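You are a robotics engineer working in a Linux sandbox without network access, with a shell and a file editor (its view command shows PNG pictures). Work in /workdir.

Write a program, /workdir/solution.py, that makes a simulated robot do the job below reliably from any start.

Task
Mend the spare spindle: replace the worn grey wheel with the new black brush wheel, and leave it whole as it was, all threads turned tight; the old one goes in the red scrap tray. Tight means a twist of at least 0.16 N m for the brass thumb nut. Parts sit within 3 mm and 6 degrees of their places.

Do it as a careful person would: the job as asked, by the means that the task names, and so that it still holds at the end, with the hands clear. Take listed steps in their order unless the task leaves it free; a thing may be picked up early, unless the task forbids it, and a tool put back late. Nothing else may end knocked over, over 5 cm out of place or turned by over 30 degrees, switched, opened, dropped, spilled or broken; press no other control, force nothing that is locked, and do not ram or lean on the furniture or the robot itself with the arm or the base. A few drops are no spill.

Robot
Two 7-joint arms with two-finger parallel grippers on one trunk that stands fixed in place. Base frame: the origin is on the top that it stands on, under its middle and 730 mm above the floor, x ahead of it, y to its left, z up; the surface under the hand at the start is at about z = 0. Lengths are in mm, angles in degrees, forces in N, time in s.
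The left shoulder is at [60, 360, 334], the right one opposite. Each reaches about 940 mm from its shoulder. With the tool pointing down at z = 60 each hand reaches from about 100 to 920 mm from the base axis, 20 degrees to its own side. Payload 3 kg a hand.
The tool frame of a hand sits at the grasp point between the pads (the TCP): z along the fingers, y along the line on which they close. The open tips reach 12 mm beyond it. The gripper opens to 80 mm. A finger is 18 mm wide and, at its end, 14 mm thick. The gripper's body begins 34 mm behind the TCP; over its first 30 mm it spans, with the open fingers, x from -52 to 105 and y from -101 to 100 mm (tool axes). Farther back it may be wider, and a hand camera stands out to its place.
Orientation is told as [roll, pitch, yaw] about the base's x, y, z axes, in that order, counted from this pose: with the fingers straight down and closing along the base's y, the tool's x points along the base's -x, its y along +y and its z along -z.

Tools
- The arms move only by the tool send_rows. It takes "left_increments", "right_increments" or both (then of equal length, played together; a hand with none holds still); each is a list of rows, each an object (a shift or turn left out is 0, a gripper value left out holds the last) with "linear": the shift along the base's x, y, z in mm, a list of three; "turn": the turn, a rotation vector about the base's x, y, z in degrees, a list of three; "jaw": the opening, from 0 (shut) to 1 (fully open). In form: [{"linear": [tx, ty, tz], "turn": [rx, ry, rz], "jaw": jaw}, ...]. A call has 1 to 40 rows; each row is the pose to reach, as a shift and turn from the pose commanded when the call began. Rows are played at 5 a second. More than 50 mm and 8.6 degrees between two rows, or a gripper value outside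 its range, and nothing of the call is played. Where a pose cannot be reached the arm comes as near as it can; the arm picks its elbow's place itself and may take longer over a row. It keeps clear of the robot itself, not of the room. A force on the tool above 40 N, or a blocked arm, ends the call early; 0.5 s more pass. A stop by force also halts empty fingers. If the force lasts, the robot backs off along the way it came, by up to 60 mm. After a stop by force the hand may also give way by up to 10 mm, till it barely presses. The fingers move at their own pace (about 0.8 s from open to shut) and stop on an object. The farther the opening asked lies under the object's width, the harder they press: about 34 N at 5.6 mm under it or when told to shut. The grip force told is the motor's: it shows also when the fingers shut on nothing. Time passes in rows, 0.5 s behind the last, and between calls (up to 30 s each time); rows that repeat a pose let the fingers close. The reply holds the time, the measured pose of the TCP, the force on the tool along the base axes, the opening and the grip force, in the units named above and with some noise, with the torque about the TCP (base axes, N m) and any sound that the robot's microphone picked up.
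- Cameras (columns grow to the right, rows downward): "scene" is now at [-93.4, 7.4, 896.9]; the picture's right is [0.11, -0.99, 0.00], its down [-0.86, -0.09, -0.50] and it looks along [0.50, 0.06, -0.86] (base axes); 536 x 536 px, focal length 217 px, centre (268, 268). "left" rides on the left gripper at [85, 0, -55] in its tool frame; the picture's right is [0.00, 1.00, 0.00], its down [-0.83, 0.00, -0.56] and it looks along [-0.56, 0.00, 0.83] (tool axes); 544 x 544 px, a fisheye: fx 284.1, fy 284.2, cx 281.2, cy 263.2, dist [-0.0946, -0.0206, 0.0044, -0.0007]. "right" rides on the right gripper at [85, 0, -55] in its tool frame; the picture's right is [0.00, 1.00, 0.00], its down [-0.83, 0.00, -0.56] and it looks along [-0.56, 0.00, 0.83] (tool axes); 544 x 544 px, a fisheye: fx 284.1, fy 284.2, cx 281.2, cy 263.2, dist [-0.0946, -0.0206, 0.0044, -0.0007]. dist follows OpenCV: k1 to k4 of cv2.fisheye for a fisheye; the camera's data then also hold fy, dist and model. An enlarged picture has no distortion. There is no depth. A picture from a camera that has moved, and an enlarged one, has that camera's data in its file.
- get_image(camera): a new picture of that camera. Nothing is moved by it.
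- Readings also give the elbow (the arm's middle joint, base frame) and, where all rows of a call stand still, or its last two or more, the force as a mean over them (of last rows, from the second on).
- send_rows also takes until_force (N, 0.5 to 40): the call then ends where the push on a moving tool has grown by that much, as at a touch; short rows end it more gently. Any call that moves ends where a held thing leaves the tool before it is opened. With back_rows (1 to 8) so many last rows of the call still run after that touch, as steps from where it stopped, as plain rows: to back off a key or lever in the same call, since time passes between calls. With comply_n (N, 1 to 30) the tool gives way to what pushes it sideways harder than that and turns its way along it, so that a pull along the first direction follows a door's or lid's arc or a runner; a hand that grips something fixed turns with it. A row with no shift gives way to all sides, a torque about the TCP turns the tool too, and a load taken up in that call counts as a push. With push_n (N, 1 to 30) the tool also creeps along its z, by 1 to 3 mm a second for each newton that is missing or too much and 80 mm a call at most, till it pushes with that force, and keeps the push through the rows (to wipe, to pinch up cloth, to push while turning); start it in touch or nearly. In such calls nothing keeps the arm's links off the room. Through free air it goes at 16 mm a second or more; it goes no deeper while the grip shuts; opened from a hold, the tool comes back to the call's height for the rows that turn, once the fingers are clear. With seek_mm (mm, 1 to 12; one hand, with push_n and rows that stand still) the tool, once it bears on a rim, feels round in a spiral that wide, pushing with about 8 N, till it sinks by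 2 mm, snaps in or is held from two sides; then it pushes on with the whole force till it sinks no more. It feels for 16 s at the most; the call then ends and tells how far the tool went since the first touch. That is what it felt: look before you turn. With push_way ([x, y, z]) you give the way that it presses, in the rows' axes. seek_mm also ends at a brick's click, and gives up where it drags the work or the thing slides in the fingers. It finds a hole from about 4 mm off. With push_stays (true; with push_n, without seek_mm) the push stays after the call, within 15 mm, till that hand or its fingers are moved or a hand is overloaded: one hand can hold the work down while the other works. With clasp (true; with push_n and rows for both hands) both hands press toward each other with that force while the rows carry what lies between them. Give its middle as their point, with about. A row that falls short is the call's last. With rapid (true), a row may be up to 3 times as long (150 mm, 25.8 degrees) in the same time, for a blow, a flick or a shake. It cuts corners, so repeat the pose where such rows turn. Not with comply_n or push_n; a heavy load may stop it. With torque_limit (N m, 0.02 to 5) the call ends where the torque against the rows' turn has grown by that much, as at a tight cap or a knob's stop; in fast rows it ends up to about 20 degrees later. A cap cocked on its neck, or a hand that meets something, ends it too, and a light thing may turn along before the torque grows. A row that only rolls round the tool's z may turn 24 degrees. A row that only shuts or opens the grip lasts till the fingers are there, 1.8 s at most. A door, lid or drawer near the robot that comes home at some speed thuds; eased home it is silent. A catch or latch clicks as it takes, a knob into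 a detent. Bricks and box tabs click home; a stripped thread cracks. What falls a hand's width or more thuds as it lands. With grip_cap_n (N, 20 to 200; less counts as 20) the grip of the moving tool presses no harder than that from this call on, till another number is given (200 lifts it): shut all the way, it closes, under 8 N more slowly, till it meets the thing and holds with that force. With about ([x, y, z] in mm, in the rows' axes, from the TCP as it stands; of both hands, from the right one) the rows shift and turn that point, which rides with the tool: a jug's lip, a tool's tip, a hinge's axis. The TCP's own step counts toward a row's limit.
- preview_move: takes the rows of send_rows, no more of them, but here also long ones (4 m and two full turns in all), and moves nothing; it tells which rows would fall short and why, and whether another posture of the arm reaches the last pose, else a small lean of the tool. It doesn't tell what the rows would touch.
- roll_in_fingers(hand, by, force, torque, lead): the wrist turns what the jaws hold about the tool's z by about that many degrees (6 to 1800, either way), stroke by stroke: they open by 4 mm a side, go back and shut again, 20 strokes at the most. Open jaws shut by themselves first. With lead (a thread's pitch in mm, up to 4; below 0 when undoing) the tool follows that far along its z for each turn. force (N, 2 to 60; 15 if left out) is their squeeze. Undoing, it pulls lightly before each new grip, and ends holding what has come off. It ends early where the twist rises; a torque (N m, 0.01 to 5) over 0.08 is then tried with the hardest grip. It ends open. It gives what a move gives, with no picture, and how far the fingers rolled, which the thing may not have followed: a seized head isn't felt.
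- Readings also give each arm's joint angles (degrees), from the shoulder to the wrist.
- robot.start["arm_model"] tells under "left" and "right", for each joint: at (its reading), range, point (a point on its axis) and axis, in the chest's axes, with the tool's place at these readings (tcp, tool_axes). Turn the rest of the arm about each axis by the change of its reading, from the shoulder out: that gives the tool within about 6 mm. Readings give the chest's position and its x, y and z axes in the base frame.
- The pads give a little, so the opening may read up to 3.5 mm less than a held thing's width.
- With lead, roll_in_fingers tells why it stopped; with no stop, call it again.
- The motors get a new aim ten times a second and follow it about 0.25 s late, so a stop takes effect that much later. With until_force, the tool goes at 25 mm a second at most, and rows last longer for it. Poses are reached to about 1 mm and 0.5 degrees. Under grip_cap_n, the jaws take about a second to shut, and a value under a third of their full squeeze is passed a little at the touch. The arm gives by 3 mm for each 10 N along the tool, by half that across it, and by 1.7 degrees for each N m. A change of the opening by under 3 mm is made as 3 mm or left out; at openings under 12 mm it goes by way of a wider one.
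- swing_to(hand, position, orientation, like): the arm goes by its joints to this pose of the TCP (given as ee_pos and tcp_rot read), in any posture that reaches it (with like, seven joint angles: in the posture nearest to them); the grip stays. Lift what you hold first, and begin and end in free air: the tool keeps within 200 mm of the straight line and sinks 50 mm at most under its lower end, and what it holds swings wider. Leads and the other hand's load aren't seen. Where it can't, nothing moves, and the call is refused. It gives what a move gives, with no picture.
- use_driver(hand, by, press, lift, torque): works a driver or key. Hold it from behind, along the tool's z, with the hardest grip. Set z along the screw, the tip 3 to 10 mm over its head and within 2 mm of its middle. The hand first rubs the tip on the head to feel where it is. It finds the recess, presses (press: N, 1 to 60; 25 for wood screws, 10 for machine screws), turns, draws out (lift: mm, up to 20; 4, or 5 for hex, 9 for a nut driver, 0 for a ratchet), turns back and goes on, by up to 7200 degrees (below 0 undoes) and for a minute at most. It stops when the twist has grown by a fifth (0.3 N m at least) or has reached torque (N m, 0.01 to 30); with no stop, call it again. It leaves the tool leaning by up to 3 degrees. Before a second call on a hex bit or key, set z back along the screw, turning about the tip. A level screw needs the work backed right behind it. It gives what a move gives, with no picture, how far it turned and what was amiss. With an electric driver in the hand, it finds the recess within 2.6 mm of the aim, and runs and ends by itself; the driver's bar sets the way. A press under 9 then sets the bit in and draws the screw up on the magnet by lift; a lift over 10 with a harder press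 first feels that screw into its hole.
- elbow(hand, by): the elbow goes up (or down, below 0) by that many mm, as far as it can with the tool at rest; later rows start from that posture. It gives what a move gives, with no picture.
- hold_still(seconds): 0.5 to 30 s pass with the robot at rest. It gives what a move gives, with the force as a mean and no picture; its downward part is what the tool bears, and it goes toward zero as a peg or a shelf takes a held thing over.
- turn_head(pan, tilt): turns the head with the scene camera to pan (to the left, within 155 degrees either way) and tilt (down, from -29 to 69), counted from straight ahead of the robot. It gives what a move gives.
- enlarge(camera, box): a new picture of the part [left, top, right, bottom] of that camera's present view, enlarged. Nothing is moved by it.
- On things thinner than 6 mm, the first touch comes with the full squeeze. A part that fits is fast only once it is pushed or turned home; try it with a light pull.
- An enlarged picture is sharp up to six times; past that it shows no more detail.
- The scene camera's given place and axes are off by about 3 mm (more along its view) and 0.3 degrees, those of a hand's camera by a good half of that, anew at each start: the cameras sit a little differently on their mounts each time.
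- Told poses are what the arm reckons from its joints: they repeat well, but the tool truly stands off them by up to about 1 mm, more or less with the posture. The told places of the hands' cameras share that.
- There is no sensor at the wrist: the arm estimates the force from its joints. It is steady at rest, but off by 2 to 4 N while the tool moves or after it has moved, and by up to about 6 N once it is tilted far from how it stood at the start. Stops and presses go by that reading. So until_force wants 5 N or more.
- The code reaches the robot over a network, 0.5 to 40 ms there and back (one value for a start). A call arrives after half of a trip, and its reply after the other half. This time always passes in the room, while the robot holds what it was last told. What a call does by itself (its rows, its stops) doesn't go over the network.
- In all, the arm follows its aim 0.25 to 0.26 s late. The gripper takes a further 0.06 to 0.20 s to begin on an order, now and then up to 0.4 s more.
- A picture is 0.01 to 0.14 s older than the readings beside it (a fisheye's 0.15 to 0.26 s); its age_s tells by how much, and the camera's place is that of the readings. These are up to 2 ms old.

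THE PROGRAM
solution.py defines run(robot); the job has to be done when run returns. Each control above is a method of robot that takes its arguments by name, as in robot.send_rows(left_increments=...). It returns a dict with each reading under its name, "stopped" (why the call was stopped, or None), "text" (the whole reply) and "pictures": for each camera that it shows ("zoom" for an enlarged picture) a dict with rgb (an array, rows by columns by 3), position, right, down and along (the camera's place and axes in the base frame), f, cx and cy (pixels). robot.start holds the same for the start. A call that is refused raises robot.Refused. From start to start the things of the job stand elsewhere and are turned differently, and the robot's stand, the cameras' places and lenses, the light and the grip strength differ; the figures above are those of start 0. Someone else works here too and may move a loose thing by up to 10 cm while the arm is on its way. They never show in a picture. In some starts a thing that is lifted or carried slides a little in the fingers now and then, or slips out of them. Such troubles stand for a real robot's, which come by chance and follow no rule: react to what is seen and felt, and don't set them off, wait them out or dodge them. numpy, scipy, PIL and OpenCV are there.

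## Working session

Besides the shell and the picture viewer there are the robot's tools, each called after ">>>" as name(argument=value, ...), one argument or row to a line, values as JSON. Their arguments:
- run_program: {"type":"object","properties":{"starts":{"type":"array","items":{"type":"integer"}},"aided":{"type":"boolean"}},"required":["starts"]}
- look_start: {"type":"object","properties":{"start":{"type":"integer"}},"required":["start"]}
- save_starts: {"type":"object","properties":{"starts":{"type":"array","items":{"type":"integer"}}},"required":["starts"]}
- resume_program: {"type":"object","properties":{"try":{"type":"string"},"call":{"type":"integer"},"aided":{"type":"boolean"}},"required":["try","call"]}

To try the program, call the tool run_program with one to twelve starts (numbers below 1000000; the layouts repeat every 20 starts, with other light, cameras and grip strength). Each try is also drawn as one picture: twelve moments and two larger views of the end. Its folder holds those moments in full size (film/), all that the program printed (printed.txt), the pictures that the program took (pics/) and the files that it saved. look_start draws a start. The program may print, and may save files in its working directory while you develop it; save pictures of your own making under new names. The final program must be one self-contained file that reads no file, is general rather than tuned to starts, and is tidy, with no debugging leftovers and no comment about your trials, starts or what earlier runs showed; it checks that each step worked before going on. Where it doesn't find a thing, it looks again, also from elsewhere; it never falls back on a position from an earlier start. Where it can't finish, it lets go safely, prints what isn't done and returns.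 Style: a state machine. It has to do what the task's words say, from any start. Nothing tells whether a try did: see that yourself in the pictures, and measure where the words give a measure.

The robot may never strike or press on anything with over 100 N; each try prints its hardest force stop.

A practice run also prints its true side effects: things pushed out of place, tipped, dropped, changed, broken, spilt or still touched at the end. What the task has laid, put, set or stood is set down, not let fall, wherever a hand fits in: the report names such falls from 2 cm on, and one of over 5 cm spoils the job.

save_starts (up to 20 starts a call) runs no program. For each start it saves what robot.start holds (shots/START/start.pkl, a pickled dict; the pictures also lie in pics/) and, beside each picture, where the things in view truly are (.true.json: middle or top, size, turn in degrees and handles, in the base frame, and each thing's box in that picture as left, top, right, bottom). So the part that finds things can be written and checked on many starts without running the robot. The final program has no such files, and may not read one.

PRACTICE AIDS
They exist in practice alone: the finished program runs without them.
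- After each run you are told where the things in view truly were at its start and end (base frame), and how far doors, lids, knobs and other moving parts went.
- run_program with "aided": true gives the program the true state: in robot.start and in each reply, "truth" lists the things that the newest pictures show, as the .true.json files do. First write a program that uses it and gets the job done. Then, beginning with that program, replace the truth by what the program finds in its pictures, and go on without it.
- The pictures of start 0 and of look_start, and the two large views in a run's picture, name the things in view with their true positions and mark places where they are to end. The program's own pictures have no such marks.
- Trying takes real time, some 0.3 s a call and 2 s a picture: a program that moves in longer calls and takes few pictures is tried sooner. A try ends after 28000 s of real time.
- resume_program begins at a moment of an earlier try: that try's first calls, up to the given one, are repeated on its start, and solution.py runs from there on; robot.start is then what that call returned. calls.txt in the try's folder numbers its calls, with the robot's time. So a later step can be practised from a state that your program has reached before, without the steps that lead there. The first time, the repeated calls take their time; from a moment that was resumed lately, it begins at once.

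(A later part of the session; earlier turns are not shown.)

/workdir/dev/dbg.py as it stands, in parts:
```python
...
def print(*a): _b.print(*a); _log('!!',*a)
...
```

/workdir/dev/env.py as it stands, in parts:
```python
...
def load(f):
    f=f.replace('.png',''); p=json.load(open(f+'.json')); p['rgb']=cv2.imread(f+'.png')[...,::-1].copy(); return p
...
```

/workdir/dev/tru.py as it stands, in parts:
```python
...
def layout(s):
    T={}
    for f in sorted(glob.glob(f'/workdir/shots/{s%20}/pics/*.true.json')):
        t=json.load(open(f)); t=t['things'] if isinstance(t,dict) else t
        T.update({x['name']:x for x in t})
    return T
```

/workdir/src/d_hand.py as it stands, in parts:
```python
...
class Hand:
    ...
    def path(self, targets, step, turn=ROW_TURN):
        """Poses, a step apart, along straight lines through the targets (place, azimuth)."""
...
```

```bash
cd /workdir && cat src/e_job.py
```

```text
# ---------------------------------------------------------------------------- the job

class Job:
    """The state machine. Each state is a method that does one step, checks it, and returns the next state."""

    SURE, GAUGED = 0.45, 0.5        # least score of a thing that is spotted, least share of a gauged edge
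    MOST_TROUBLES, MOST_STEPS = 7, 200
    STROKE, TWIST, AJAR = 270.0, 0.3, 0.65

    def __init__(self, robot):
        self.link, self.bench = Link(robot), Bench()
        self.planner = Planner(robot.start, self.bench)
        self.hands = {side: Hand(self.link, side, arm) for side, arm in self.planner.arms.items()}
        self.main = self.hand = self.hands['left']
        self.part = None                # the part that is being dealt with
        self.stance = {}                # at the spindle, by lean
        self.axis = {}                  # the shaft's, as the main hand sees it, by lean
        self.firm = True                # the held part sits squarely in the fingers
        self.surveyed = self.laid_out = self.scrapped = self.tight = self.inspected = False
        self.troubles = Counter()

    def run(self):
        state = self.choose
        for _ in range(self.MOST_STEPS):
            try:
                state = state()
            except Trouble as trouble:
                print(f'{state.__name__}: {trouble}')
                self.troubles[state, self.part] += 1
                state = self.recover if self.troubles[state, self.part] <= self.MOST_TROUBLES else None
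            if state is None:
                break
        self.finish()

    def choose(self):
        """Picks the next step from what is where."""
        stack, hand = self.bench.stack, self.hand
        rebuilding = stack == MENDED[:len(stack)] and self.scrapped
        if hand.held:
            if hand.held is GREY:
                return self.scrap if self.surveyed else self.park
            fits = hand is self.main and hand.lean == hand.held.lean and self.firm
            if not (rebuilding and hand.held is MENDED[len(stack)] and fits):
                return self.park
            return self.start_nut if hand.held is NUT else self.put_on
        if not self.surveyed:
            return self.survey
        if not self.axis:
            return self.sight_shaft
        for part in [BLACK] + AS_FOUND:
            if part not in stack and part not in self.bench.loose:
                self.part = part
                return self.search
        if not self.laid_out:
            return self.lay_out
        if stack != MENDED[:len(stack)]:
            self.part = stack[-1]
            return self.undo_nut if self.part is NUT else self.take_off
        if stack != MENDED or not self.scrapped:
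            self.part = MENDED[len(stack)] if self.scrapped else GREY
            return self.pick_up
        if not self.tight:
            return self.tighten
        return None if self.inspected else self.inspect

    # ---- getting about

    def swing(self, hand, goal):
        """Swings a hand to a posture by a clear route. Tells whether it got there."""
        hand.rise(SWING_Z)
        load = hand.held.radius if hand.held else 0.0
        route = self.planner.route(hand.side, hand.joints, goal, load) if self.bench.mapped else [goal]
        for posture in route or []:
            before, held = hand.joints, hand.held
            try:
                if not hand.swing(posture):
                    hand.swing(before)
                    return False
            except Trouble:
                if hand.held is not held:
                    raise
                return False
        return bool(route)

    def rest_arms(self, but=None):
        """Takes the arms out of each other's way, and out of the head camera's view of the table."""
        for hand in self.hands.values():
            if hand is not but and not hand.resting and not self.swing(hand, Arm.REST):
                hand.travel(at(0.8 * hand.aim[:2] + 0.2 * hand.arm.shoulder + [30.0, 0.0], hand.aim[2] + 80.0))
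                if not self.swing(hand, Arm.REST):
                    raise Trouble(f'the {hand.side} arm does not get to its rest')

    def stand(self, stances, xy, z):
        """Takes up the first stance from which the robot agrees to come down to z, and waits at CARRY_Z."""
        for stance in stances[:3] + stances[3:33:3]:
            hand = self.hands[stance.side]
            self.rest_arms(but=hand)
            self.hand = hand
            if self.swing(hand, stance.joints):
                hand.adopt(stance)
                way = [at(stance.place, CARRY_Z), hand.place_for(xy, min(z + HOVER, CARRY_Z)), hand.place_for(xy, z)]
                if hand.can_follow(*[(point, stance.azimuth) for point in way]):
                    hand.travel(way[0], jaw=None if hand.held else 1.0)
                    return stance
        raise Trouble('no stance reaches the place')

    def stand_at_spindle(self, lean):
        """Brings the main hand over the shaft, in the same stance each time for a lean."""
        low = self.bench.top_of(BLACK) + BLACK.grip if lean else NUT_TOP_Z + NUT.grip
        stances = [self.stance[lean]] if lean in self.stance else self.planner.stances(
            ['left'], self.bench.spindle, low, [lean], ('spindle',), turn=0.0 if lean else self.STROKE)
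        self.stance[lean] = self.stand(stances, self.axis.get(lean, self.bench.spindle), low)

    def carry_to(self, options, z):
        """Carries the held part to the first (place, azimuth) at which the robot agrees to lower it to z."""
        hand = self.hand
        for place, azimuth in itertools.islice(options, 12 if hand.square else 0):
            goal = grip_place(place, azimuth, hand.lean)
            if hand.can_follow((at(goal, CARRY_Z), azimuth), (at(goal, z), azimuth)):
                hand.travel((at(goal, CARRY_Z), azimuth))
                return place
        return None

    def ways_to_spindle(self, stance, part):
        """For carrying a part over the shaft, with the hand facing as it has to: the best azimuth and its ease."""
        facing = self.stance[part.lean].azimuth + self.STROKE * (part is NUT)
        azimuths = stance.azimuth + wrapped(facing - stance.azimuth) + np.array([0.0, -360.0, 360.0])
        ease = self.planner.carries(stance, part, np.tile(self.axis[part.lean], (3, 1)), azimuths,
                                    self.bench.top_of(part) + part.grip, ('spindle',))
        return azimuths[ease.argmax()], ease.max()

    def carry_to_spindle(self):
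        hand, part = self.main, self.main.held
        azimuth, ease = self.ways_to_spindle(hand.stance, part)
        z = self.bench.top_of(part) + part.grip
        if ease < Planner.LEAST_EASE or self.carry_to([(self.axis[part.lean], azimuth)], z) is None:
            self.stand_at_spindle(part.lean)
            if part is NUT:
                hand.roll(self.STROKE, turn=hand.ROW_TURN)

    def fitting_stances(self, part, top):
        """Stances in which the main hand takes a loose part as it is to be fitted, the best first."""
        stances = self.planner.stances(['left'], top, top[2] + part.grip, [part.lean], self.bench.under(part, top),
                                       self.stance[part.lean].joints)
        return [stance for stance in stances if stance.ease > Planner.FAIR_EASE]

    def set_down(self, floor):
        """Lowers the held part till it stands, lets go and rises. Tells whether it got down to the floor."""
        hand, part = self.hand, self.hand.held
        z = floor + part.height + part.grip
        hand.travel(at(hand.aim, z + HOVER))
        if hand.feel_to(z + 6.0, 8.0, hand.SLIDE_STEP):
            hand.feel_to(z - 0.5, 6.0, hand.TOUCH_STEP)
        down = hand.position[2] < z + (13.0 if self.firm else 20.0)
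        if down:
            hand.set_jaw(1.0)
        hand.rise()
        return down

    # ---- looking

    def gauge(self, part, guess, reach, rises=(0.0,)):
        """Looks closely at a part's top: the view and the top's middle, or None for that."""
        view = self.hand.look(guess, part.hub + reach + 6.0)
        share, top = gauge_top(view, part, guess, reach, rises)
        return view, top if share > self.GAUGED else None

    def gauge_nut(self):
        """The height of the top of the nut on its thread."""
        _, top = self.gauge(NUT, at(self.axis[NUT.lean], NUT_TOP_Z), 5.0, np.arange(-2.0, 13.0, 2.0))
        if top is None or length(top[:2] - self.axis[NUT.lean]) > 4.0:
            raise Trouble('the nut is not seen on the shaft')
        return top[2]

    def head_view(self):
        """The whole table as the head sees it past the resting arms."""
        self.rest_arms()
        self.link.call('turn_head', pan=0.0, tilt=66.0)
        self.link.call('hold_still', seconds=0.5)
        return View(self.link.picture('scene'))

    def head_tiles(self, whole):
        for y in (-130.0, 260.0, -480.0):
            centre = np.array([330.0, y, 0.0])
            yield View(self.link.picture('scene', whole.box_round(centre, 300.0))), centre

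    def spot_loose(self, part, view, centre, reach, floors=(0.0,)):
        """Notes where a part lies, if the view shows it within reach of the centre, at one of these levels."""
        bench = self.bench

        def allowed(points):
            ground = at(points, 10.0)
            others = [length(points - top) > 25.0 for other, top in bench.loose.items() if other is not part]
            stack = (length(points[..., :2] - bench.spindle) > 45.0) | (points[..., 2] > bench.top_of_stack())
            return np.all([bench.off_room(ground) > -10.0, stack, *others], 0)

        score, top = max((spot_part(view, part, at(centre, floor + part.height), reach, allowed) for floor in floors),
                         key=lambda entry: entry[0] - 0.002 * entry[1][2])
        if score > self.SURE:
            bench.loose[part] = top
        return score > self.SURE

    def see_loose(self, part, reach=130.0):
        """Looks for a part round the place where it was last known. Tells how far from there it is."""
        known = self.bench.loose.pop(part)
        view, floor = self.hand.look(known, reach + 30.0), known[2] - part.height
        if not self.spot_loose(part, view, known, reach, {0.0, floor, floor + 12.0}):
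            raise Trouble(f'the {part.name} is not where it was')
        return length(self.bench.loose[part] - known)

    def see_tray(self):
        """Looks for the tray round the place where it was last known. Tells how far from there it is."""
        known = at(self.bench.tray, TRAY_HEIGHT - 5.0)
        score, tray, yaw = spot_tray(self.hand.look(known), known, 130.0)
        if score < 0.35:
            self.surveyed = False
            raise Trouble('the scrap tray is not where it was')
        self.bench.tray, self.bench.tray_yaw = tray[:2], yaw
        return length(tray - known)

    def seen_on_spindle(self, part):
        """Looks whether a part has fallen back on the spindle, and notes where it is."""
        bench = self.bench
        self.stand_at_spindle(part.lean)
        axis, seat = self.axis[part.lean], bench.top_of_stack()
        view = self.hand.look(at(axis, seat), 90.0)
        if not self.spot_loose(part, view, axis, 55.0, {seat, seat - DISC_DEPTH, SHAFT_TIP_Z - 2.0}):
            return False
        top = bench.loose[part]
        if length(top[:2] - axis) < 5.0 and top[2] < seat + part.height + 3.0 and part is not NUT:
            del bench.loose[part]
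            bench.stack.append(part)
        return True

    # ---- states that find things

    def survey(self):
        """Finds the table, the leaflet, the tray and the spindle."""
        bench, whole = self.bench, self.head_view()
        (bench.far_edge, bench.left_edge, bench.right_edge), (bench.leaflet, bench.leaflet_yaw) = spot_table(whole)
        score, tray, yaw = spot_tray(whole, np.array([350.0, 0.0, TRAY_HEIGHT / 2]), 600.0)
        if score < self.SURE:
            raise Trouble('the scrap tray is not seen')
        bench.tray, bench.tray_yaw = tray[:2], yaw
        if not self.axis:
            tiles = list(self.head_tiles(whole))
            score, top = max((spot_spindle(view, centre, 330.0, lambda points: bench.off_room(at(points, 0.0)) > 30.0)
                              for view, centre in tiles), key=lambda entry: entry[0])
            if score < 0.3:
                raise Trouble('the spindle is not seen')
            bench.spindle, self.stance = top[:2], {}
            any(self.spot_loose(BLACK, view, centre, 400.0) for view, centre in tiles)
        self.surveyed = True
        return self.choose

    def sight_shaft(self):
        """Looks at the nut from several sides, for the shaft's axis and for the camera's place on the hand."""
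        hand, bench = self.main, self.bench
        hand.camera_shift, self.surveyed = np.zeros(3), False
        self.stand_at_spindle(NUT.lean)
        view, top = self.gauge(NUT, at(bench.spindle, NUT_TOP_Z), 28.0, (-4.0, 0.0, 4.0))
        if top is None:
            raise Trouble('the nut is not seen')
        bench.spindle = along_ray(view, top, NUT_TOP_Z)[:2]
        sightings = []
        for height, turn in ((60.0, 0.0), (60.0, 180.0), (18.0, 0.0), (18.0, -180.0)):
            if turn:
                hand.roll(turn)
            else:
                hand.travel(at(bench.spindle, NUT_TOP_Z + height))
            view, top = self.gauge(NUT, at(bench.spindle, NUT_TOP_Z), 16.0, (-6.0, -3.0, 0.0, 3.0, 6.0))
            if top is None:
                raise Trouble('the nut is not seen')
            sightings.append((view, hand.tool, top))
        bench.spindle, hand.camera_shift = sight_axis(sightings)
        self.stand_at_spindle(LEAN)
        hand.travel(hand.place_for(bench.spindle, NUT_TOP_Z + 20.0))
        view, top = self.gauge(NUT, at(bench.spindle, NUT_TOP_Z), 6.0)
        if top is None or length(top - at(bench.spindle, NUT_TOP_Z)) > 4.0:
            raise Trouble('the views of the nut disagree')
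        self.axis = {NUT.lean: bench.spindle, LEAN: along_ray(view, top, NUT_TOP_Z)[:2]}
        self.surveyed = True
        return self.choose

    def search(self):
        """Looks for a part that is not where it was known to be: under the hand, on the spindle, all over."""
        bench, part, hand, floors = self.bench, self.part, self.hand, (0.0, 12.0, 24.0)
        here = at(hand.aim, 0.0)
        if length(here[:2] - bench.spindle) < 80.0 and self.seen_on_spindle(part):
            return self.choose
        if not hand.resting and self.spot_loose(part, hand.look(here, 180.0), here, 150.0, floors):
            return self.choose
        if any(self.spot_loose(part, *tile, 400.0, floors) for tile in self.head_tiles(self.head_view())):
            return self.choose
        if self.seen_on_spindle(part):
            return self.choose
        for x, y in itertools.product((240.0, 480.0), np.arange(bench.right_edge + 170.0, bench.left_edge, 240.0)):
            centre = np.array([x, y, 0.0])
            stances = self.planner.stances(self.hands, centre, CARRY_Z, [LEAN / 2])
            if stances:
                self.stand(stances, centre, CARRY_Z)
                if self.spot_loose(part, self.hand.look(centre, 220.0), centre, 200.0, floors):
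                    return self.choose
        self.troubles[self.search, part] += self.MOST_TROUBLES // 2
        raise Trouble(f'the {part.name} is not seen')

    def lay_out(self):
        """Sees to it that the main hand can take the new wheel, and keeps the room for that free."""
        top = self.bench.loose[BLACK]
        stances = self.fitting_stances(BLACK, top)
        if not stances:
            self.part = BLACK
            return self.pick_up
        azimuth = stances[0].azimuth
        self.bench.kept = [top - 75.0 * heading(azimuth) + side * heading(azimuth + 90.0) for side in (-55.0, 55.0)]
        self.laid_out = True
        return self.choose

    # ---- states that take the spindle apart

    def undo_nut(self):
        """Turns the nut up its thread, stroke by stroke, till a light pull lifts it."""
        hand, axis, rise = self.main, self.axis[NUT.lean], PITCH * self.STROKE / 360.0
        top = self.reach_for_nut()
        while top < SHAFT_TIP_Z + NUT.height + 3.0:
            self.turn_nut(self.STROKE, rise)
            top += rise
            if top > SHAFT_TIP_Z + NUT.height - 4.0:
                if hand.feel_to(top + NUT.grip + 5.0, 6.0, 1.0):
                    return self.lift_off
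                hand.play([(at(axis, top + NUT.grip), hand.azimuth)])
            hand.set_jaw(self.AJAR)
            hand.roll(-self.STROKE)
        raise Trouble('the nut has not come free')

    def reach_for_nut(self):
        """Sets the open fingers round the nut on its thread. Gives the height of its top."""
        hand = self.main
        self.stand_at_spindle(NUT.lean)
        top = self.gauge_nut()
        hand.travel(at(self.axis[NUT.lean], top + 16.0), jaw=self.AJAR)
        if not hand.feel_to(top + NUT.grip, 10.0, hand.SLIDE_STEP):
            raise Trouble('the fingers met something beside the nut')
        return top

    def turn_nut(self, angle, rise):
        self.main.set_jaw(0.0)
        if not self.main.grips(NUT):
            raise Trouble('the fingers missed the nut')
        if self.main.roll(angle, rise):
            raise Trouble('the stroke was stopped')

    def take_off(self):
        """Grips the uppermost part by its hub."""
        hand, part = self.main, self.part
        self.stand_at_spindle(LEAN)
        z = self.bench.top_of(part) + part.grip
        hand.travel(hand.place_for(self.axis[LEAN], SHAFT_TIP_Z + 22.0))
        if not hand.feel_to(z, 12.0, hand.SLIDE_STEP) and hand.position[2] > z + 2.0:
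            raise Trouble('the hand met something beside the shaft')
        if not hand.take(part):
            raise Trouble(f'the fingers missed the {part.name}')
        return self.lift_off

    def lift_off(self):
        """Draws the gripped part up the shaft and off it."""
        hand, part = self.main, self.bench.stack.pop()
        hand.held, self.firm = part, True
        if not hand.slide(SHAFT_TIP_Z + part.height + part.grip + 6.0):
            hand.set_jaw(1.0)
            self.bench.stack.append(part)
            raise Trouble(f'the {part.name} sticks on the shaft')
        hand.rise()
        return self.choose

    # ---- states that move loose parts

    def parkings(self):
        """Places and azimuths for setting the held part down, so that the main hand can take it again."""
        hand, part = self.hand, self.hand.held
        options = self.planner.parkings(hand.stance, part)
        if part is GREY or (hand is self.main and hand.lean == part.lean):
            yield from options[:3] + options[3::5]
        else:
            for place in list(dict.fromkeys(tuple(place) for place, _ in options))[:40]:
                if len(self.fitting_stances(part, at(place, part.height))) > 2:
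                    yield from [option for option in options if tuple(option[0]) == place][:2]

    def park(self):
        """Stands the held part on a free place of the table."""
        hand, part, bench = self.hand, self.hand.held, self.bench
        z = part.height + part.grip
        place = self.carry_to(self.parkings(), z)
        if place is None:
            for place in self.planner.free_places(part)[0]:
                stances = self.planner.stances([hand.side], place, z, [hand.lean], (part,), hand.joints)
                if stances and (part is GREY or self.fitting_stances(part, at(place, part.height))):
                    break
            else:
                raise Trouble(f'no free place for the {part.name} is in reach')
            hand.way_out = self.stand(stances, place, z).place
            hand.travel(hand.place_for(place, z + HOVER))
        if not self.set_down(0.0):
            bench.taken.append(place)
            raise Trouble('something lies on the place')
        bench.loose[part] = at(place, part.height)
        self.see_loose(part)
        return self.choose

    def scrap(self):
        """Lays the worn wheel in the tray."""
        hand, bench = self.hand, self.bench
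        z = TRAY_FLOOR + GREY.height + GREY.grip
        azimuths = hand.azimuth + np.arange(-180.0, 181.0, 15.0)
        ease = self.planner.carries(hand.stance, GREY, np.tile(bench.tray, (len(azimuths), 1)), azimuths, z, ('tray',))
        order = np.argsort(np.abs(azimuths - hand.azimuth) / 400.0 - ease)
        if self.carry_to([(bench.tray, azimuths[i]) for i in order if ease[i] > Planner.LEAST_EASE], z) is None:
            stances = self.planner.stances([hand.side], bench.tray, z, [hand.lean], ('tray', GREY), hand.joints)
            if not stances:
                return self.park
            self.stand(stances, bench.tray, z)
        hand.travel(hand.place_for(bench.tray, z + HOVER))
        if self.see_tray() > 25.0:
            hand.rise()
            return self.scrap
        hand.travel(hand.place_for(bench.tray, z + HOVER))
        if not self.set_down(TRAY_FLOOR):
            raise Trouble('the worn wheel met something over the tray')
        bench.loose[GREY] = at(bench.tray, TRAY_FLOOR + GREY.height)
        self.see_loose(GREY)
        self.see_tray()
        self.scrapped = bench.in_tray(bench.loose[GREY], GREY)
        return self.choose

    def pick_up(self):
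        """Takes a loose part: with the main hand as it is to be fitted, or else in any way, to stand it elsewhere."""
        part, bench = self.part, self.bench
        top = bench.loose[part]
        z, stances = top[2] + part.grip, self.fitting_stances(part, top)
        if not stances or self.troubles[self.pick_up, part] % 3 == 2:
            stances = self.planner.stances(self.hands, top, z, {part.lean, part.lean / 2, 0.0}, bench.under(part, top))
        elif part is not GREY:
            stances[:15] = sorted(stances[:15], key=lambda stance: self.ways_to_spindle(stance, part)[1] < 0.3)
        stance, hand = self.stand(stances, top[:2], z), self.hand
        if self.see_loose(part) > 25.0:
            return self.pick_up
        hand.way_out, top = stance.place, bench.loose[part]
        hand.travel(hand.place_for(top, top[2] + part.grip + HOVER))
        view, seen = self.gauge(part, top, 12.0, (-8.0, -4.0, 0.0, 4.0, 8.0))
        if seen is None:
            raise Trouble(f'the {part.name} is not under the hand')
        top = seen if abs(seen[2] - top[2]) > (2.5 if hand is self.main else 5.0) else along_ray(view, seen, top[2])
        z = top[2] + part.grip
        hand.travel(hand.place_for(top, z + 25.0))
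        if hand.feel_to(z + 4.0, 8.0, hand.SLIDE_STEP):
            hand.feel_to(z, 6.0, hand.TOUCH_STEP)
        if hand.position[2] > z + 3.0 or not hand.take(part):
            raise Trouble(f'the fingers missed the {part.name}')
        del bench.loose[part]
        self.firm = True
        hand.rise()
        return self.choose

    # ---- states that put the spindle together

    def over_shaft(self):
        """Sets the held part's bore just over the shaft's tip. Gives the way from the TCP to its top."""
        hand, part = self.main, self.main.held
        self.carry_to_spindle()
        usual = -hand.place_for(np.zeros(2), part.grip)
        _, top = self.gauge(part, hand.position + usual, 9.0, np.arange(-8.0, 5.0, 2.0))
        if top is None or length(top - hand.position - usual) > 4.5:
            self.firm = False
            raise Trouble(f'the {part.name} has shifted in the fingers')
        offset = top - hand.position
        hand.travel(at(self.axis[part.lean], SHAFT_TIP_Z + part.height + 4.0) - offset)
        return offset

    def put_on(self):
        """Slides the held part down the shaft to its seat."""
        hand, part = self.main, self.main.held
        seat = self.bench.top_of(part) - self.over_shaft()[2]
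        over = hand.aim
        for nudge in [np.zeros(3), *(1.5 * heading(np.arange(0.0, 360.0, 90.0)))]:
            if nudge.any():
                hand.travel(at(hand.aim, over[2]), over + nudge)
            if hand.feel_to(over[2] - 12.0, 7.0, hand.TOUCH_STEP):
                break
        else:
            self.firm = False
            raise Trouble(f'the {part.name} does not go over the shaft')
        if hand.slide(seat + 4.0):
            hand.feel_to(seat - 1.0, 6.0, hand.TOUCH_STEP)
        if hand.position[2] > seat + 11.0:
            self.firm = False
            raise Trouble(f'the {part.name} sticks on the shaft')
        hand.set_jaw(1.0)
        self.bench.stack.append(part)
        hand.travel(at(hand.aim, max(hand.aim[2] + 15.0, SHAFT_TIP_Z)))
        _, top = self.gauge(part, at(self.axis[LEAN], self.bench.top_of(part)), 4.0, (0.0, 3.0, 6.0, 9.0))
        if top is not None and top[2] > self.bench.top_of(part) + 3.0:
            print(f'the {part.name} looks {top[2] - self.bench.top_of(part):.1f} mm high')
        hand.rise()
        return self.choose

    def start_nut(self):
        """Sets the nut on the shaft and turns it till a light pull no longer lifts it."""
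        hand = self.main
        self.over_shaft()
        hand.feel_to(hand.aim[2] - 8.0, 5.0, 1.0)
        hand.roll(-self.STROKE, pivot=self.axis[NUT.lean], turn=12.0, push_n=5.0)
        if hand.feel_to(hand.aim[2] + 5.0, 6.0, 1.0):
            raise Trouble('the thread has not caught')
        hand.set_jaw(self.AJAR)
        self.bench.stack.append(NUT)
        return self.choose

    def tighten(self):
        """Runs the nut down, and twists it till the wrist has felt the twist twice over."""
        hand, fall = self.main, PITCH * self.STROKE / 360.0
        top = self.reach_for_nut()
        while top > NUT_TOP_Z + 1.0:
            share = min(1.0, (top - NUT_TOP_Z - 0.7) / fall)
            hand.roll(share * self.STROKE)
            self.turn_nut(-share * self.STROKE, -share * fall)
            top -= share * fall
            hand.set_jaw(self.AJAR)
        felt = 0
        for _ in range(8):
            reply = self.link.call('roll_in_fingers', hand=hand.side, by=180.0, force=40.0, torque=self.TWIST, lead=PITCH)
            hand.take_stock()
            felt = felt + 1 if 'twist' in (reply['stopped'] or '') else 0
            if felt == 2:
                self.tight = True
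                hand.set_jaw(1.0)
                return self.choose
        raise Trouble('the nut has not come tight')

    def inspect(self):
        """Checks that the nut is as low as it was, and that the worn wheel still lies in the tray."""
        bench, self.part = self.bench, GREY
        self.stand_at_spindle(NUT.lean)
        excess = self.gauge_nut() - NUT_TOP_Z
        if excess > 1.5:
            self.tight = False
            raise Trouble(f'the nut stands {excess:.1f} mm too high')
        tray = at(bench.tray, TRAY_FLOOR + GREY.height)
        self.stand(self.planner.stances(['left'], tray, CARRY_Z, [LEAN / 2], near=self.main.joints), tray, CARRY_Z)
        self.see_tray()
        self.scrapped = False
        self.see_loose(GREY)
        self.scrapped = self.inspected = bench.in_tray(bench.loose[GREY], GREY)
        return self.choose

    # ---- states for when things go wrong, and for the end

    def recover(self):
        """Gets the hand clear after a step that went wrong."""
        hand = self.hand
        if not hand.held:
            hand.set_jaw(1.0)
        if hand.aim[2] < CARRY_Z - 15.0:
            at_shaft = length(hand.aim[:2] - self.bench.spindle) < 20.0
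            hand.slide(CARRY_Z - 10.0 if at_shaft else hand.aim[2] + 15.0)
        hand.rise()
        return self.choose

    def finish(self):
        """Puts down what is held, takes the hands clear, and tells what is not done."""
        for step in (self.recover, self.park, lambda: self.set_down(0.0), self.rest_arms):
            try:
                if self.hand.held or step in (self.recover, self.rest_arms):
                    step()
            except Trouble as trouble:
                print(f'finish: {trouble}')
        undone = [f'the {part.name} is not on the spindle' for part in MENDED if part not in self.bench.stack]
        undone += ['the worn wheel is not in the tray'] * (not self.scrapped) + ['the nut is not tight'] * (not self.tight)
        print('Not done: ' + '; '.join(undone) if undone else 'The spindle is mended.')


def run(robot):
    Job(robot).run()
```

```bash
cd /workdir && cat dev/dbg.py && cat dev/sumlog.sh && cat dev/env.py dev/tplan.py dev/tru.py dev/mont.py && ls runs | tail -30 && ls shots
```

```text
# ======== development harness ========
import time as _time, pickle as _pickle, traceback as _tb, builtins as _b
_LOG=open('log.txt','w'); _T={}; _N=[0]; _J=[None]; _DATA=[]
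np.set_printoptions(precision=1,suppress=True,linewidth=200)
def _log(*a): _b.print(*a,file=_LOG,flush=True)
def print(*a): _b.print(*a); _log('!!',*a)
def _true(name):
    t=_T.get(name)
    return None if t is None else (np.array([*t['centre'][:2],t['foot_top_z'][1]]),t['tilt'])
_call=Link.call
def _dcall(self,name,**k):
    _N[0]+=1
    try: r=_call(self,name,**k)
    except Trouble as e: _log('  #%d'%_N[0],name,'REFUSED',e); _N[0]-=0; raise
    t=r.get('truth')
    if t and r.get('pictures'):
        _T.update({x['name']:x for x in (t['things'] if isinstance(t,dict) else t)})
    if name in('send_rows','swing_to','roll_in_fingers'):
        side=k.get('hand') or ('left' if 'left_increments' in k else 'right')
        ex=[l for l in r['text'].split('\n') if not l.startswith(('left_','right_','chest','head','clock','left joints','right joints','taken'))]
        opt={a:b for a,b in k.items() if a in('until_force','push_n','torque_limit','seek_mm')}
        _log('  #%d %.0fs %s %s'%(_N[0],r['clock'],name[:4],side[0]),opt or '','p',r[side+'_ee_pos'],'F',r[side+'_ft_force'],'w',r[side+'_width'],'ff',r[side+'_finger_force'],('q',[round(x) for x in r[side+'_joint angles']],'dq',round(np.abs(np.array(k['like'])-r[side+'_joint angles']).max())) if name=='swing_to' else '',' | '.join(e[:130] for e in ex if not e.startswith('stops so far') or r['stopped']))
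    elif name=='preview_move' and any('short' in x for x in r): _log('  #%d preview'%_N[0],r['text'][:200])
    return r
Link.call=_dcall
def _wrap_seen(name):
    f=globals()[name]
    def g(view,part,centre,*a,**k):
        t=_time.process_time(); out=f(view,part,centre,*a,**k); tr=_true(part.name)
        _log('    %s #%d %s %.2f'%(name,_N[0],part.name,out[0]),out[1],'err',tr and out[1]-tr[0],'tilt',tr and tr[1],'%.1fs'%(_time.process_time()-t))
        _DATA.append(dict(png=cv2.imencode('.png',view.picture['rgb'][...,::-1])[1] if _J[0].now in('search',) or out[0]<0.6 else None,f=name,call=_N[0],part=part.name,pic={a:b for a,b in view.picture.items() if a!='rgb'},pos=view.position,centre=centre,args=[x for x in a if not callable(x)],out=out,truth=dict(_T),state=_J[0].now,held=bool(_J[0].hand.held),tool=_J[0].hand.tool,tcp=_J[0].hand.position))
        return out
    globals()[name]=g
_wrap_seen('gauge_top'); _wrap_seen('spot_part')
_st=spot_tray
def spot_tray(view,centre,reach):
    out=_st(view,centre,reach); t=_T.get('spindle scrap')
    _log('    spot_tray #%d %.2f'%(_N[0],out[0]),out[1],out[2],'err',t and out[1][:2]-t['top'][:2]); return out
def _wrap_state(name):
    f=getattr(Job,name)
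    def g(self):
        self.now=name; _log('== %s %s t=%.0f call %d'%(name,self.part and self.part.name,self.link.readings['clock'],_N[0])); return f(self)
    g.__name__=name; setattr(Job,name,g)
for _n in 'survey sight_shaft lay_out undo_nut take_off lift_off park scrap pick_up put_on start_nut tighten inspect search recover finish'.split(): _wrap_state(_n)
_rec=Job.recover
def _recover(self):
    out=_rec(self)
    if _T and self.part is not None and not self.hand.held:
        r=self.link.robot.get_image(camera=self.hand.side); _N[0]+=1
        for x in (r['truth']['things'] if isinstance(r['truth'],dict) else r['truth']):
            if x['name']==self.part.name: _log('!! TRUTH',x['name'],x['centre'],'tilt',x['tilt'],x['foot_top_z'],'hand',self.hand.position)
    return out
_recover.__name__='recover'; Job.recover=_recover
def run(robot):
    j=_J[0]=Job(robot); j.now=''
    try: j.run()
    except Exception: _b.print(_tb.format_exc()[-900:]); _log(_tb.format_exc())
    _pickle.dump(_DATA,open('data.pkl','wb'))
#!/bin/bash
# usage: sumlog.sh 015
cd /workdir
for d in $(ls -d runs/$1_start* | sort -V); do
  echo "--- $d  $(grep '^==' $d/log.txt | tail -1 | cut -d' ' -f2- | sed 's/.* t=/t=/')  refused:$(grep -c REFUSED $d/log.txt) dq>15:$(grep -o "'dq', [0-9]*" $d/log.txt | awk '$2>15' | wc -l) heldswing:$(grep ' swin ' $d/log.txt | grep -c 'ff [1-9][0-9]') 40N:$(grep -c 'passed its limit' $d/log.txt) leant:$(grep -c 'leant' $d/log.txt)"
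  grep '^!!\|Error' $d/log.txt | cut -c1-170 | head -${2:-12}
done
import sys,glob,json,time,pickle; sys.path.insert(0,'/workdir/dev')
from tru import *
exec(''.join(open('/workdir/src/'+f).read() for f in('a_facts.py','b_vision.py','c_plan.py')))
np.set_printoptions(precision=2,suppress=True,linewidth=200)
def load(f):
    f=f.replace('.png',''); p=json.load(open(f+'.json')); p['rgb']=cv2.imread(f+'.png')[...,::-1].copy(); return p
def pics(run): return sorted(glob.glob(f'/workdir/runs/{run}/pics/*.png'))[3:]
import sys,pickle,time,types; sys.path.insert(0,'/workdir/dev')
from tru import *
exec(open('/workdir/src/a_facts.py').read()+open('/workdir/src/c_plan.py').read())
np.set_printoptions(precision=0,suppress=True,linewidth=200)
def bench_of(s):
    T=layout(s); b=Bench(); b.spindle=np.array(T['brass thumb nut']['centre'][:2]); b.tray=np.array(T['spindle scrap']['top'][:2])
    L=T['leaflet']; b.leaflet_yaw=L['yaw']+90; b.leaflet=np.array(L['centre'][:2])-96.5*heading(b.leaflet_yaw)[:2]
    b.far_edge=b.spindle[0]+455; b.left_edge=b.spindle[1]+625; b.right_edge=b.spindle[1]-620
    b.loose[BLACK]=at(T['black brush wheel']['centre'],30); return b
def d(st,n=1): return ' | '.join('%s az%d l%d e%.2f'%(s.side[0],s.azimuth,s.lean,s.ease) for s in st[:n]) or 'NONE'
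if __name__=='__main__':
  for s in map(int,sys.argv[1:]) if sys.argv[1:] else range(20):
    st=pickle.load(open(f'/workdir/shots/{s}/start.pkl','rb')); b=bench_of(s); P=Planner(st,b); t=time.time()
    if s==0: print(P.arms['left'].forward(Arm.REST[None])[:2],P.other_arm['left'][[0,4,13,14,18]])
    e0=[P.swings(k,np.array([st[k+'_joint angles']]),Arm.REST,0)[0] for k in('left','right')]
    n=P.stances(['left'],b.spindle,170,[0],('spindle',),turn=270)
    w=P.stances(['left'],b.spindle,74,[LEAN],('spindle',))
    k=P.stances(['left'],b.loose[BLACK],34,[LEAN],(BLACK,),w[0].joints); k2=P.stances(['left','right'],b.loose[BLACK],34,[LEAN,25,0],(BLACK,))
    R=lambda a,c,side='left':len(P.route(side,a,c) or [])
    r=[R(Arm.REST,n[0].joints),R(n[0].joints,w[0].joints),R(w[0].joints,Arm.REST)]+([R(w[0].joints,k[0].joints),R(k[0].joints,Arm.REST)] if k else ['-'])+[R(Arm.REST,k2[0].joints,k2[0].side)]
    print(s,'start %.1f %.1f'%tuple(e0),'nut',d(n),' tilt',d(w),' black',d(k),' any',d(k2),'routes',r,'%.1fs'%(time.time()-t))
    out=[]
    for p in AS_FOUND[:0:-1]:
        b.stack.pop(); o=P.parkings(n[0] if p is NUT else w[0],p); b.loose[p]=at(o[0][0],p.height); out.append('%s%s'%(o[0][0],len(o)))
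    b.stack=[]
    k=P.stances(['left'],b.loose[BLACK],34,[LEAN],(BLACK,),w[0].joints)
    az=w[0].azimuth+np.arange(-180.,181,15); e=P.carries(w[0],GREY,np.tile(b.tray,(len(az),1)),az,38,('tray',))
    print('      ',*out,'black then',d(k),'tray %.2f'%e.max())
import pickle,json,glob,numpy as np
def layout(s):
    T={}
    for f in sorted(glob.glob(f'/workdir/shots/{s%20}/pics/*.true.json')):
        t=json.load(open(f)); t=t['things'] if isinstance(t,dict) else t
        T.update({x['name']:x for x in t})
    return T
import sys
from PIL import Image, ImageDraw
out=sys.argv[1]; cols=int(sys.argv[2]); fs=sys.argv[3:]
S=int(__import__('os').environ.get('S',544))
rows=(len(fs)+cols-1)//cols
W=Image.new('RGB',(S*cols,S*rows))
for i,f in enumerate(fs):
    im=Image.open(f).convert('RGB'); k=S/max(im.size)
    if abs(k-1)>0.03: im=im.resize((int(im.width*k),int(im.height*k)),Image.LANCZOS)
    ImageDraw.Draw(im).text((3,3),'/'.join(f.split('/')[-3:]),fill=(255,255,0))
    W.paste(im,((i%cols)*S,(i//cols)*S))
W.save(out)
010_start10
010_start12
010_start14
010_start17
010_start19
010_start3
010_start5
010_start6
010_start7
010_start9
011_start0
011_start1
011_start2
011_start3
012_start1
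013_start3
014_start0
014_start10
014_start2
014_start5
015_start0
015_start10
015_start11
015_start12
015_start14
015_start17
015_start19
015_start3
015_start6
015_start7
0
1
10
11
12
13
14
15
16
17
18
19
2
3
4
5
6
7
8
9
```

```bash
cd /workdir && ls runs/015_start3 && cat runs/015_start3/printed.txt | head -30; dev/sumlog.sh 015 8
```

```text
calls.txt
data.pkl
film
film.png
log.txt
pics
printed.txt
solution.py
park: the clamp flange slipped out
search: the clamp flange is not seen
search: the clamp flange is not seen
Not done: the black brush wheel is not on the spindle; the clamp flange is not on the spindle; the brass thumb nut is not on the spindle; the worn wheel is not in the tray; the nut is not tight
--- runs/015_start0  t=468 call 350  refused:0 dq>15:0 heldswing:0 40N:0 leant:0
!! pick_up: the brass thumb nut is not under the hand
!! TRUTH brass thumb nut [238.0, -189.0, 9.0] tilt 0 [0.0, 17.0] hand [ 326.5 -169.8  220.5]
!! pick_up: no stance reaches the place
!! TRUTH brass thumb nut [238.0, -189.0, 9.0] tilt 0 [0.0, 17.0] hand [ 324.7 -170.2  220.2]
!! pick_up: no stance reaches the place
!! TRUTH brass thumb nut [238.0, -189.0, 9.0] tilt 0 [0.0, 17.0] hand [ 324.7 -170.2  220.2]
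!! pick_up: no stance reaches the place
!! TRUTH brass thumb nut [238.0, -189.0, 9.0] tilt 0 [0.0, 17.0] hand [ 324.7 -170.2  220.2]
--- runs/015_start3  t=340 call 237  refused:0 dq>15:2 heldswing:0 40N:0 leant:0
!! park: the clamp flange slipped out
!! TRUTH clamp flange [257.0, 348.0, 24.0] tilt 93 [-9.0, 58.0] hand [246.7 -47.1 219.2]
!! search: the clamp flange is not seen
!! TRUTH clamp flange [266.0, 505.0, 24.0] tilt 90 [-10.0, 58.0] hand [479.3 368.8 219.9]
!! search: the clamp flange is not seen
!! TRUTH clamp flange [266.0, 505.0, 24.0] tilt 90 [-10.0, 58.0] hand [479.6 368.7 220.1]
!! Not done: the black brush wheel is not on the spindle; the clamp flange is not on the spindle; the brass thumb nut is not on the spindle; the worn wheel is not in the 
--- runs/015_start6  t=604 call 390  refused:0 dq>15:0 heldswing:0 40N:0 leant:0
!! TRUTH worn grey wheel [322.0, 134.0, 19.0] tilt 0 [4.0, 34.0] hand [326.2 133.  219.6]
!! The spindle is mended.
--- runs/015_start7  t=145 call 106  refused:0 dq>15:0 heldswing:0 40N:0 leant:0
!! take_off: the left hand fell short of its pose
!! TRUTH clamp flange [285.0, -95.0, 151.0] tilt 0 [146.0, 155.0] hand [ 150.  -149.6  250. ]
!! take_off: the left hand fell short of its pose
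!! TRUTH clamp flange [285.0, -95.0, 151.0] tilt 0 [146.0, 155.0] hand [ 150.3 -149.6  250.1]
!! take_off: the left hand fell short of its pose
!! TRUTH clamp flange [285.0, -95.0, 151.0] tilt 0 [146.0, 155.0] hand [ 150.3 -149.6  250.1]
!! take_off: the left hand fell short of its pose
!! TRUTH clamp flange [285.0, -95.0, 151.0] tilt 0 [146.0, 155.0] hand [ 150.3 -149.4  250.1]
--- runs/015_start10  t=646 call 422  refused:0 dq>15:2 heldswing:1 40N:0 leant:0
!! park: the black brush wheel slipped out
!! TRUTH black brush wheel [219.0, 40.0, 15.0] tilt 0 [0.0, 30.0] hand [222.5  40.  220.5]
!! TRUTH worn grey wheel [371.0, 185.0, 19.0] tilt 0 [4.0, 34.0] hand [374.4 183.9 220.8]
!! The spindle is mended.
--- runs/015_start11  t=634 call 429  refused:0 dq>15:0 heldswing:1 40N:0 leant:0
!! park: the brass thumb nut is not where it was
!! TRUTH brass thumb nut [360.0, 65.0, 9.0] tilt 0 [0.0, 17.0] hand [359.8  65.3 220.4]
!! TRUTH worn grey wheel [370.0, 236.0, 19.0] tilt 0 [4.0, 34.0] hand [376.3 235.  220.1]
!! The spindle is mended.
--- runs/015_start12  t=643 call 407  refused:0 dq>15:0 heldswing:1 40N:0 leant:0
!! lift_off: the worn grey wheel slipped out
!! TRUTH worn grey wheel [235.0, 5.0, 55.0] tilt 0 [40.0, 70.0] hand [237.2   5.  220. ]
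!! TRUTH worn grey wheel [319.0, 333.0, 19.0] tilt 0 [4.0, 34.0] hand [326.8 333.6 219.8]
!! The spindle is mended.
--- runs/015_start14  t=639 call 412  refused:0 dq>15:0 heldswing:0 40N:0 leant:0
!! lift_off: the worn grey wheel slipped out
!! TRUTH worn grey wheel [235.0, -45.0, 55.0] tilt 0 [40.0, 70.0] hand [237.  -43.1 220.3]
!! TRUTH worn grey wheel [323.0, 285.0, 19.0] tilt 0 [4.0, 34.0] hand [326.4 284.4 220.3]
!! The spindle is mended.
--- runs/015_start17  t=716 call 475  refused:0 dq>15:0 heldswing:7 40N:0 leant:0
!! pick_up: the brass thumb nut slipped out
!! TRUTH brass thumb nut [194.0, -87.0, 9.0] tilt 180 [0.0, 17.0] hand [254.9 -31.5 220.3]
!! start_nut: the thread has not caught
!! start_nut: the thread has not caught
!! start_nut: the thread has not caught
!! start_nut: the brass thumb nut has shifted in the fingers
!! start_nut: the thread has not caught
!! start_nut: the thread has not caught
--- runs/015_start19  t=641 call 432  refused:0 dq>15:2 heldswing:1 40N:0 leant:0
!! put_on: the calico mop sticks on the shaft
!! TRUTH worn grey wheel [375.0, 185.0, 19.0] tilt 0 [4.0, 34.0] hand [376.3 183.7 219.7]
!! The spindle is mended.
```

```bash
cd /workdir && for f in runs/01[0-5]_start*/log.txt; do grep -B4 'slipped out\|has shifted' $f | grep -v 'gauge_top\|spot_' | cut -c1-200 | sed "s|^|$(echo $f | cut -d/ -f2) |" ; done | head -150
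```

```text
014_start0   #195 296s send l {'until_force': 8.0} p [202.0, -290.5, 38.5] F [-0.2, -0.8, -0.9] w 79.9 ff 0.0 q  
014_start0   #196 297s send l {'until_force': 6.0} p [201.4, -290.3, 34.8] F [-0.8, 1.1, 0.3] w 79.9 ff 0.1 q  
014_start0   #197 298s send l  p [201.5, -290.3, 34.8] F [-0.6, 1.0, 0.4] w 40.7 ff 33.4 q  
014_start0   #198 300s send l  p [246.0, -278.5, 132.7] F [0.7, -1.0, -2.1] w 0.0 ff 26.0 q  stopped in row 6 (left hand): the held thing left the tool; the commanded pose is now the measured one
014_start0 !! pick_up: the black brush wheel slipped out
014_start10   #262 376s send r {'until_force': 8.0} p [326.7, -453.0, 38.3] F [-1.0, -1.0, -1.3] w 80.0 ff 0.1 q  
014_start10   #263 377s send r {'until_force': 6.0} p [326.8, -453.2, 34.3] F [-0.1, -1.1, -0.7] w 80.0 ff 0.1 q  
014_start10   #264 378s send r  p [326.8, -453.2, 34.2] F [0.0, -0.9, -0.6] w 40.0 ff 36.7 q  
014_start10   #265 381s send r  p [326.1, -453.1, 214.2] F [0.3, -1.0, -0.7] w 0.0 ff 28.1 q  heard: thud | stopped in row 8 (right hand): the held thing left the tool; the commanded pose is now the measured one
014_start10 !! pick_up: the black brush wheel slipped out
014_start10 --
014_start10   #307 425s send r {'until_force': 8.0} p [328.0, -450.7, 38.9] F [-1.2, -1.3, 0.2] w 80.0 ff 0.1 q  
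014_start10   #308 426s send r {'until_force': 6.0} p [328.3, -450.7, 35.0] F [-1.8, -1.8, 0.1] w 80.0 ff 0.0 q  
014_start10   #309 428s send r  p [328.3, -450.6, 35.0] F [-1.9, -2.1, 0.5] w 40.0 ff 37.3 q  
014_start10   #310 430s send r  p [327.8, -451.1, 196.0] F [-0.7, -1.7, -0.9] w 0.0 ff 11.8 q  heard: thud | stopped in row 8 (right hand): the held thing left the tool; the commanded pose is now the measured one
014_start10 !! pick_up: the black brush wheel slipped out
014_start10 --
014_start10   #399 528s send r {'until_force': 8.0} p [327.3, -451.3, 38.8] F [-1.0, -1.8, 0.1] w 80.0 ff 0.0 q  
014_start10   #400 529s send r {'until_force': 6.0} p [327.5, -451.4, 34.8] F [-1.6, -1.3, -0.8] w 80.0 ff 0.1 q  
014_start10   #401 531s send r  p [327.5, -451.3, 34.8] F [-1.4, -1.3, -0.8] w 40.0 ff 37.1 q  
014_start10   #402 532s send r  p [327.3, -451.1, 116.7] F [-2.3, -2.3, -3.2] w 0.0 ff 28.8 q  stopped in row 4 (right hand): the held thing left the tool; the commanded pose is now the measured one
014_start10 !! pick_up: the black brush wheel slipped out
014_start10 --
014_start10   #630 789s send r {'until_force': 8.0} p [327.1, -450.3, 38.6] F [-1.3, -1.1, -0.2] w 80.0 ff 0.0 q  
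014_start10   #631 790s send r {'until_force': 6.0} p [327.7, -450.5, 34.5] F [-1.8, -1.2, 0.8] w 80.0 ff 0.0 q  
014_start10   #632 791s send r  p [327.6, -450.6, 34.3] F [-1.7, -1.3, 0.9] w 40.0 ff 37.2 q  
014_start10   #633 792s send r  p [326.9, -450.2, 110.9] F [-0.9, -1.3, -3.0] w 0.0 ff 18.5 q  stopped in row 4 (right hand): the held thing left the tool; the commanded pose is now the measured one
014_start10 !! pick_up: the black brush wheel slipped out
014_start10 --
014_start10   #1274 1518s send r {'until_force': 8.0} p [327.5, -450.3, 38.6] F [-2.1, -2.0, 0.2] w 80.0 ff 0.1 q  
014_start10   #1275 1519s send r {'until_force': 6.0} p [327.5, -450.4, 34.9] F [-2.2, -2.0, 1.2] w 80.0 ff 0.0 q  
014_start10   #1276 1521s send r  p [327.5, -450.4, 35.0] F [-1.8, -1.8, 1.5] w 40.0 ff 37.0 q  
014_start10   #1277 1522s send r  p [327.3, -450.8, 111.7] F [-1.0, -1.6, -1.4] w 0.0 ff 26.5 q  stopped in row 4 (right hand): the held thing left the tool; the commanded pose is now the measured one
014_start10 !! pick_up: the black brush wheel slipped out
015_start10 == park black brush wheel t=60 call 47
015_start10   #49 66s send r  p [222.6, 39.9, 220.1] F [-2.4, -2.3, -1.7] w 40.0 ff 36.6  
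015_start10   #50 68s send r  p [222.4, 39.9, 79.7] F [-1.3, -0.7, -1.0] w 40.0 ff 37.1  
015_start10   #51 69s send r {'until_force': 8.0} p [222.5, 39.8, 44.9] F [-1.4, -2.6, 0.6] w 10.4 ff 0.1  stopped in row 8 (right hand): the held thing left the tool; the commanded pose is now the measured one
015_start10 !! park: the black brush wheel slipped out
015_start12   #162 246s send l {'until_force': 12.0} p [237.6, 3.9, 74.5] F [-0.2, 0.5, 0.5] w 79.9 ff 0.1  
015_start12   #163 248s send l  p [237.6, 4.0, 74.5] F [-0.8, 0.5, 0.6] w 41.0 ff 39.0  
015_start12 == lift_off worn grey wheel t=248 call 163
015_start12   #164 251s send l {'until_force': 14.0} p [237.2, 5.0, 146.2] F [0.4, 1.5, 1.3] w 11.9 ff 23.0  stopped in row 15 (left hand): the held thing left the tool; the commanded pose is now the measured one
015_start12 !! lift_off: the worn grey wheel slipped out
015_start14   #163 259s send l {'until_force': 12.0} p [238.0, -44.6, 75.0] F [0.3, -1.4, 4.1] w 80.1 ff 0.1  
015_start14   #164 260s send l  p [237.7, -44.1, 74.7] F [-0.1, -1.0, 4.2] w 41.2 ff 42.0  
015_start14 == lift_off worn grey wheel t=260 call 164
015_start14   #165 262s send l {'until_force': 14.0} p [237.3, -43.6, 98.2] F [-1.0, -0.6, 2.3] w 11.8 ff 42.2  stopped in row 5 (left hand): the held thing left the tool; the commanded pose is now the measured o
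015_start14 !! lift_off: the worn grey wheel slipped out
015_start17   #330 473s send l {'until_force': 8.0} p [255.3, -31.5, 17.8] F [1.5, -1.9, 1.6] w 79.8 ff 0.0  
015_start17   #331 475s send l {'until_force': 6.0} p [255.2, -31.5, 14.0] F [0.2, -0.6, 1.8] w 79.8 ff 0.1  
015_start17   #332 476s send l  p [255.2, -31.5, 13.8] F [0.0, -0.6, 2.1] w 35.5 ff 29.4  
015_start17   #333 479s send l  p [254.9, -31.4, 220.1] F [-1.1, -0.5, 0.2] w 0.0 ff 2.8  heard: thud | stopped in row 9 (left hand): the held thing left the tool; the commanded pose is now the measured one
015_start17 !! pick_up: the brass thumb nut slipped out
015_start17 --
015_start17   #392 572s swin l  p [236.8, -195.0, 339.9] F [-1.2, -1.4, -0.8] w 34.5 ff 29.2 ('q', [69, 6, 4, 110, 0, 64, -198], 'dq', 4) 
015_start17   #394 573s send l  p [237.0, -194.4, 220.1] F [0.8, -1.4, 0.2] w 34.5 ff 29.0  
015_start17   #395 580s send l  p [237.1, -194.4, 220.1] F [0.5, -1.8, -0.5] w 34.5 ff 28.5  
015_start17 !! start_nut: the brass thumb nut has shifted in the fingers
015_start3   #94 143s send l {'until_force': 14.0} p [287.1, -145.7, 187.7] F [0.4, 0.6, -3.1] w 46.7 ff 39.9  
015_start3   #95 144s send l  p [287.0, -145.1, 219.5] F [-0.2, 1.5, -1.9] w 46.7 ff 39.2  
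015_start3 == park clamp flange t=144 call 95
015_start3   #97 146s send l  p [246.6, -47.1, 219.4] F [0.3, -1.3, -0.7] w 0.0 ff 28.0  heard: thud | stopped in row 5 (left hand): the held thing left the tool; the commanded pose is now the measured one
015_start3 !! park: the clamp flange slipped out
```

```bash
cd /workdir && python3 - <<'E'
import pickle,sys
sys.path.insert(0,'dev')
from tru import *
T=layout(3)
for k,v in T.items(): print(k,{a:b for a,b in v.items() if a not in('name','box')})
E
cat > /tmp/x.py <<'E'
exec(open('/workdir/dev/env.py').read())
import __main__
D=pickle.load(open('/workdir/runs/015_start3/data.pkl','rb'))
print(D[-1]['truth']['clamp flange'])
print([ (k,v.get('centre')) for k,v in D[-1]['truth'].items()])
E
python3 /tmp/x.py
```

```text
black brush wheel {'centre': [403.0, -383.0, 15.0], 'size': [98.0, 98.0, 30.0], 'yaw': 179.0, 'tilt': 0, 'foot_top_z': [0.0, 30.0]}
brown brush wheel {'centre': [285.0, -145.0, 85.0], 'size': [98.0, 98.0, 30.0], 'yaw': -90.0, 'tilt': 0, 'foot_top_z': [70.0, 100.0]}
calico mop {'centre': [285.0, -145.0, 131.0], 'size': [98.0, 98.0, 30.0], 'yaw': -90.0, 'tilt': 0, 'foot_top_z': [116.0, 146.0]}
clamp flange {'centre': [285.0, -145.0, 151.0], 'size': [48.0, 48.0, 9.0], 'yaw': -90.0, 'tilt': 0, 'foot_top_z': [146.0, 155.0]}
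brass thumb nut {'centre': [285.0, -145.0, 164.0], 'size': [36.0, 36.0, 17.0], 'yaw': -90.0, 'tilt': 0, 'foot_top_z': [156.0, 173.0]}
worn grey wheel {'centre': [285.0, -145.0, 55.0], 'size': [98.0, 98.0, 30.0], 'yaw': -90.0, 'tilt': 0, 'foot_top_z': [40.0, 70.0]}
spindle scrap {'top': [375.0, 185.0, 4.0], 'size': [154.0, 154.0], 'yaw': -90.0}
red scrap tray {'centre': [375.0, 185.0, 15.0], 'size': [160.0, 160.0, 30.0], 'yaw': -90.0, 'tilt': 0, 'foot_top_z': [0.0, 30.0]}
leaflet {'centre': [619.0, -228.0, 133.0], 'size': [420.0, 193.0, 265.0], 'yaw': -93.0, 'tilt': 0, 'foot_top_z': [0.0, 265.0]}
{'name': 'clamp flange', 'centre': [266.0, 505.0, 24.0], 'size': [48.0, 48.0, 9.0], 'yaw': 88.0, 'tilt': 90, 'foot_top_z': [-10.0, 58.0]}
[('black brush wheel', [403.0, -383.0, 15.0]), ('brown brush wheel', [285.0, -146.0, 85.0]), ('calico mop', [285.0, -146.0, 131.0]), ('clamp flange', [266.0, 505.0, 24.0]), ('brass thumb nut', [430.0, -25.0, 9.0]), ('worn grey wheel', [285.0, -146.0, 55.0]), ('spindle scrap', None), ('leaflet', [564.0, 720.0, 133.0]), ('red scrap tray', [375.0, 185.0, 15.0]), ('pillar', [370.0, 700.0, 31.0]), ('brass heel stop', [275.0, 585.0, 27.0]), ('fittings board', [315.0, 640.0, 12.0]), ('red wedge', [195.0, 600.0, 8.0])]
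```

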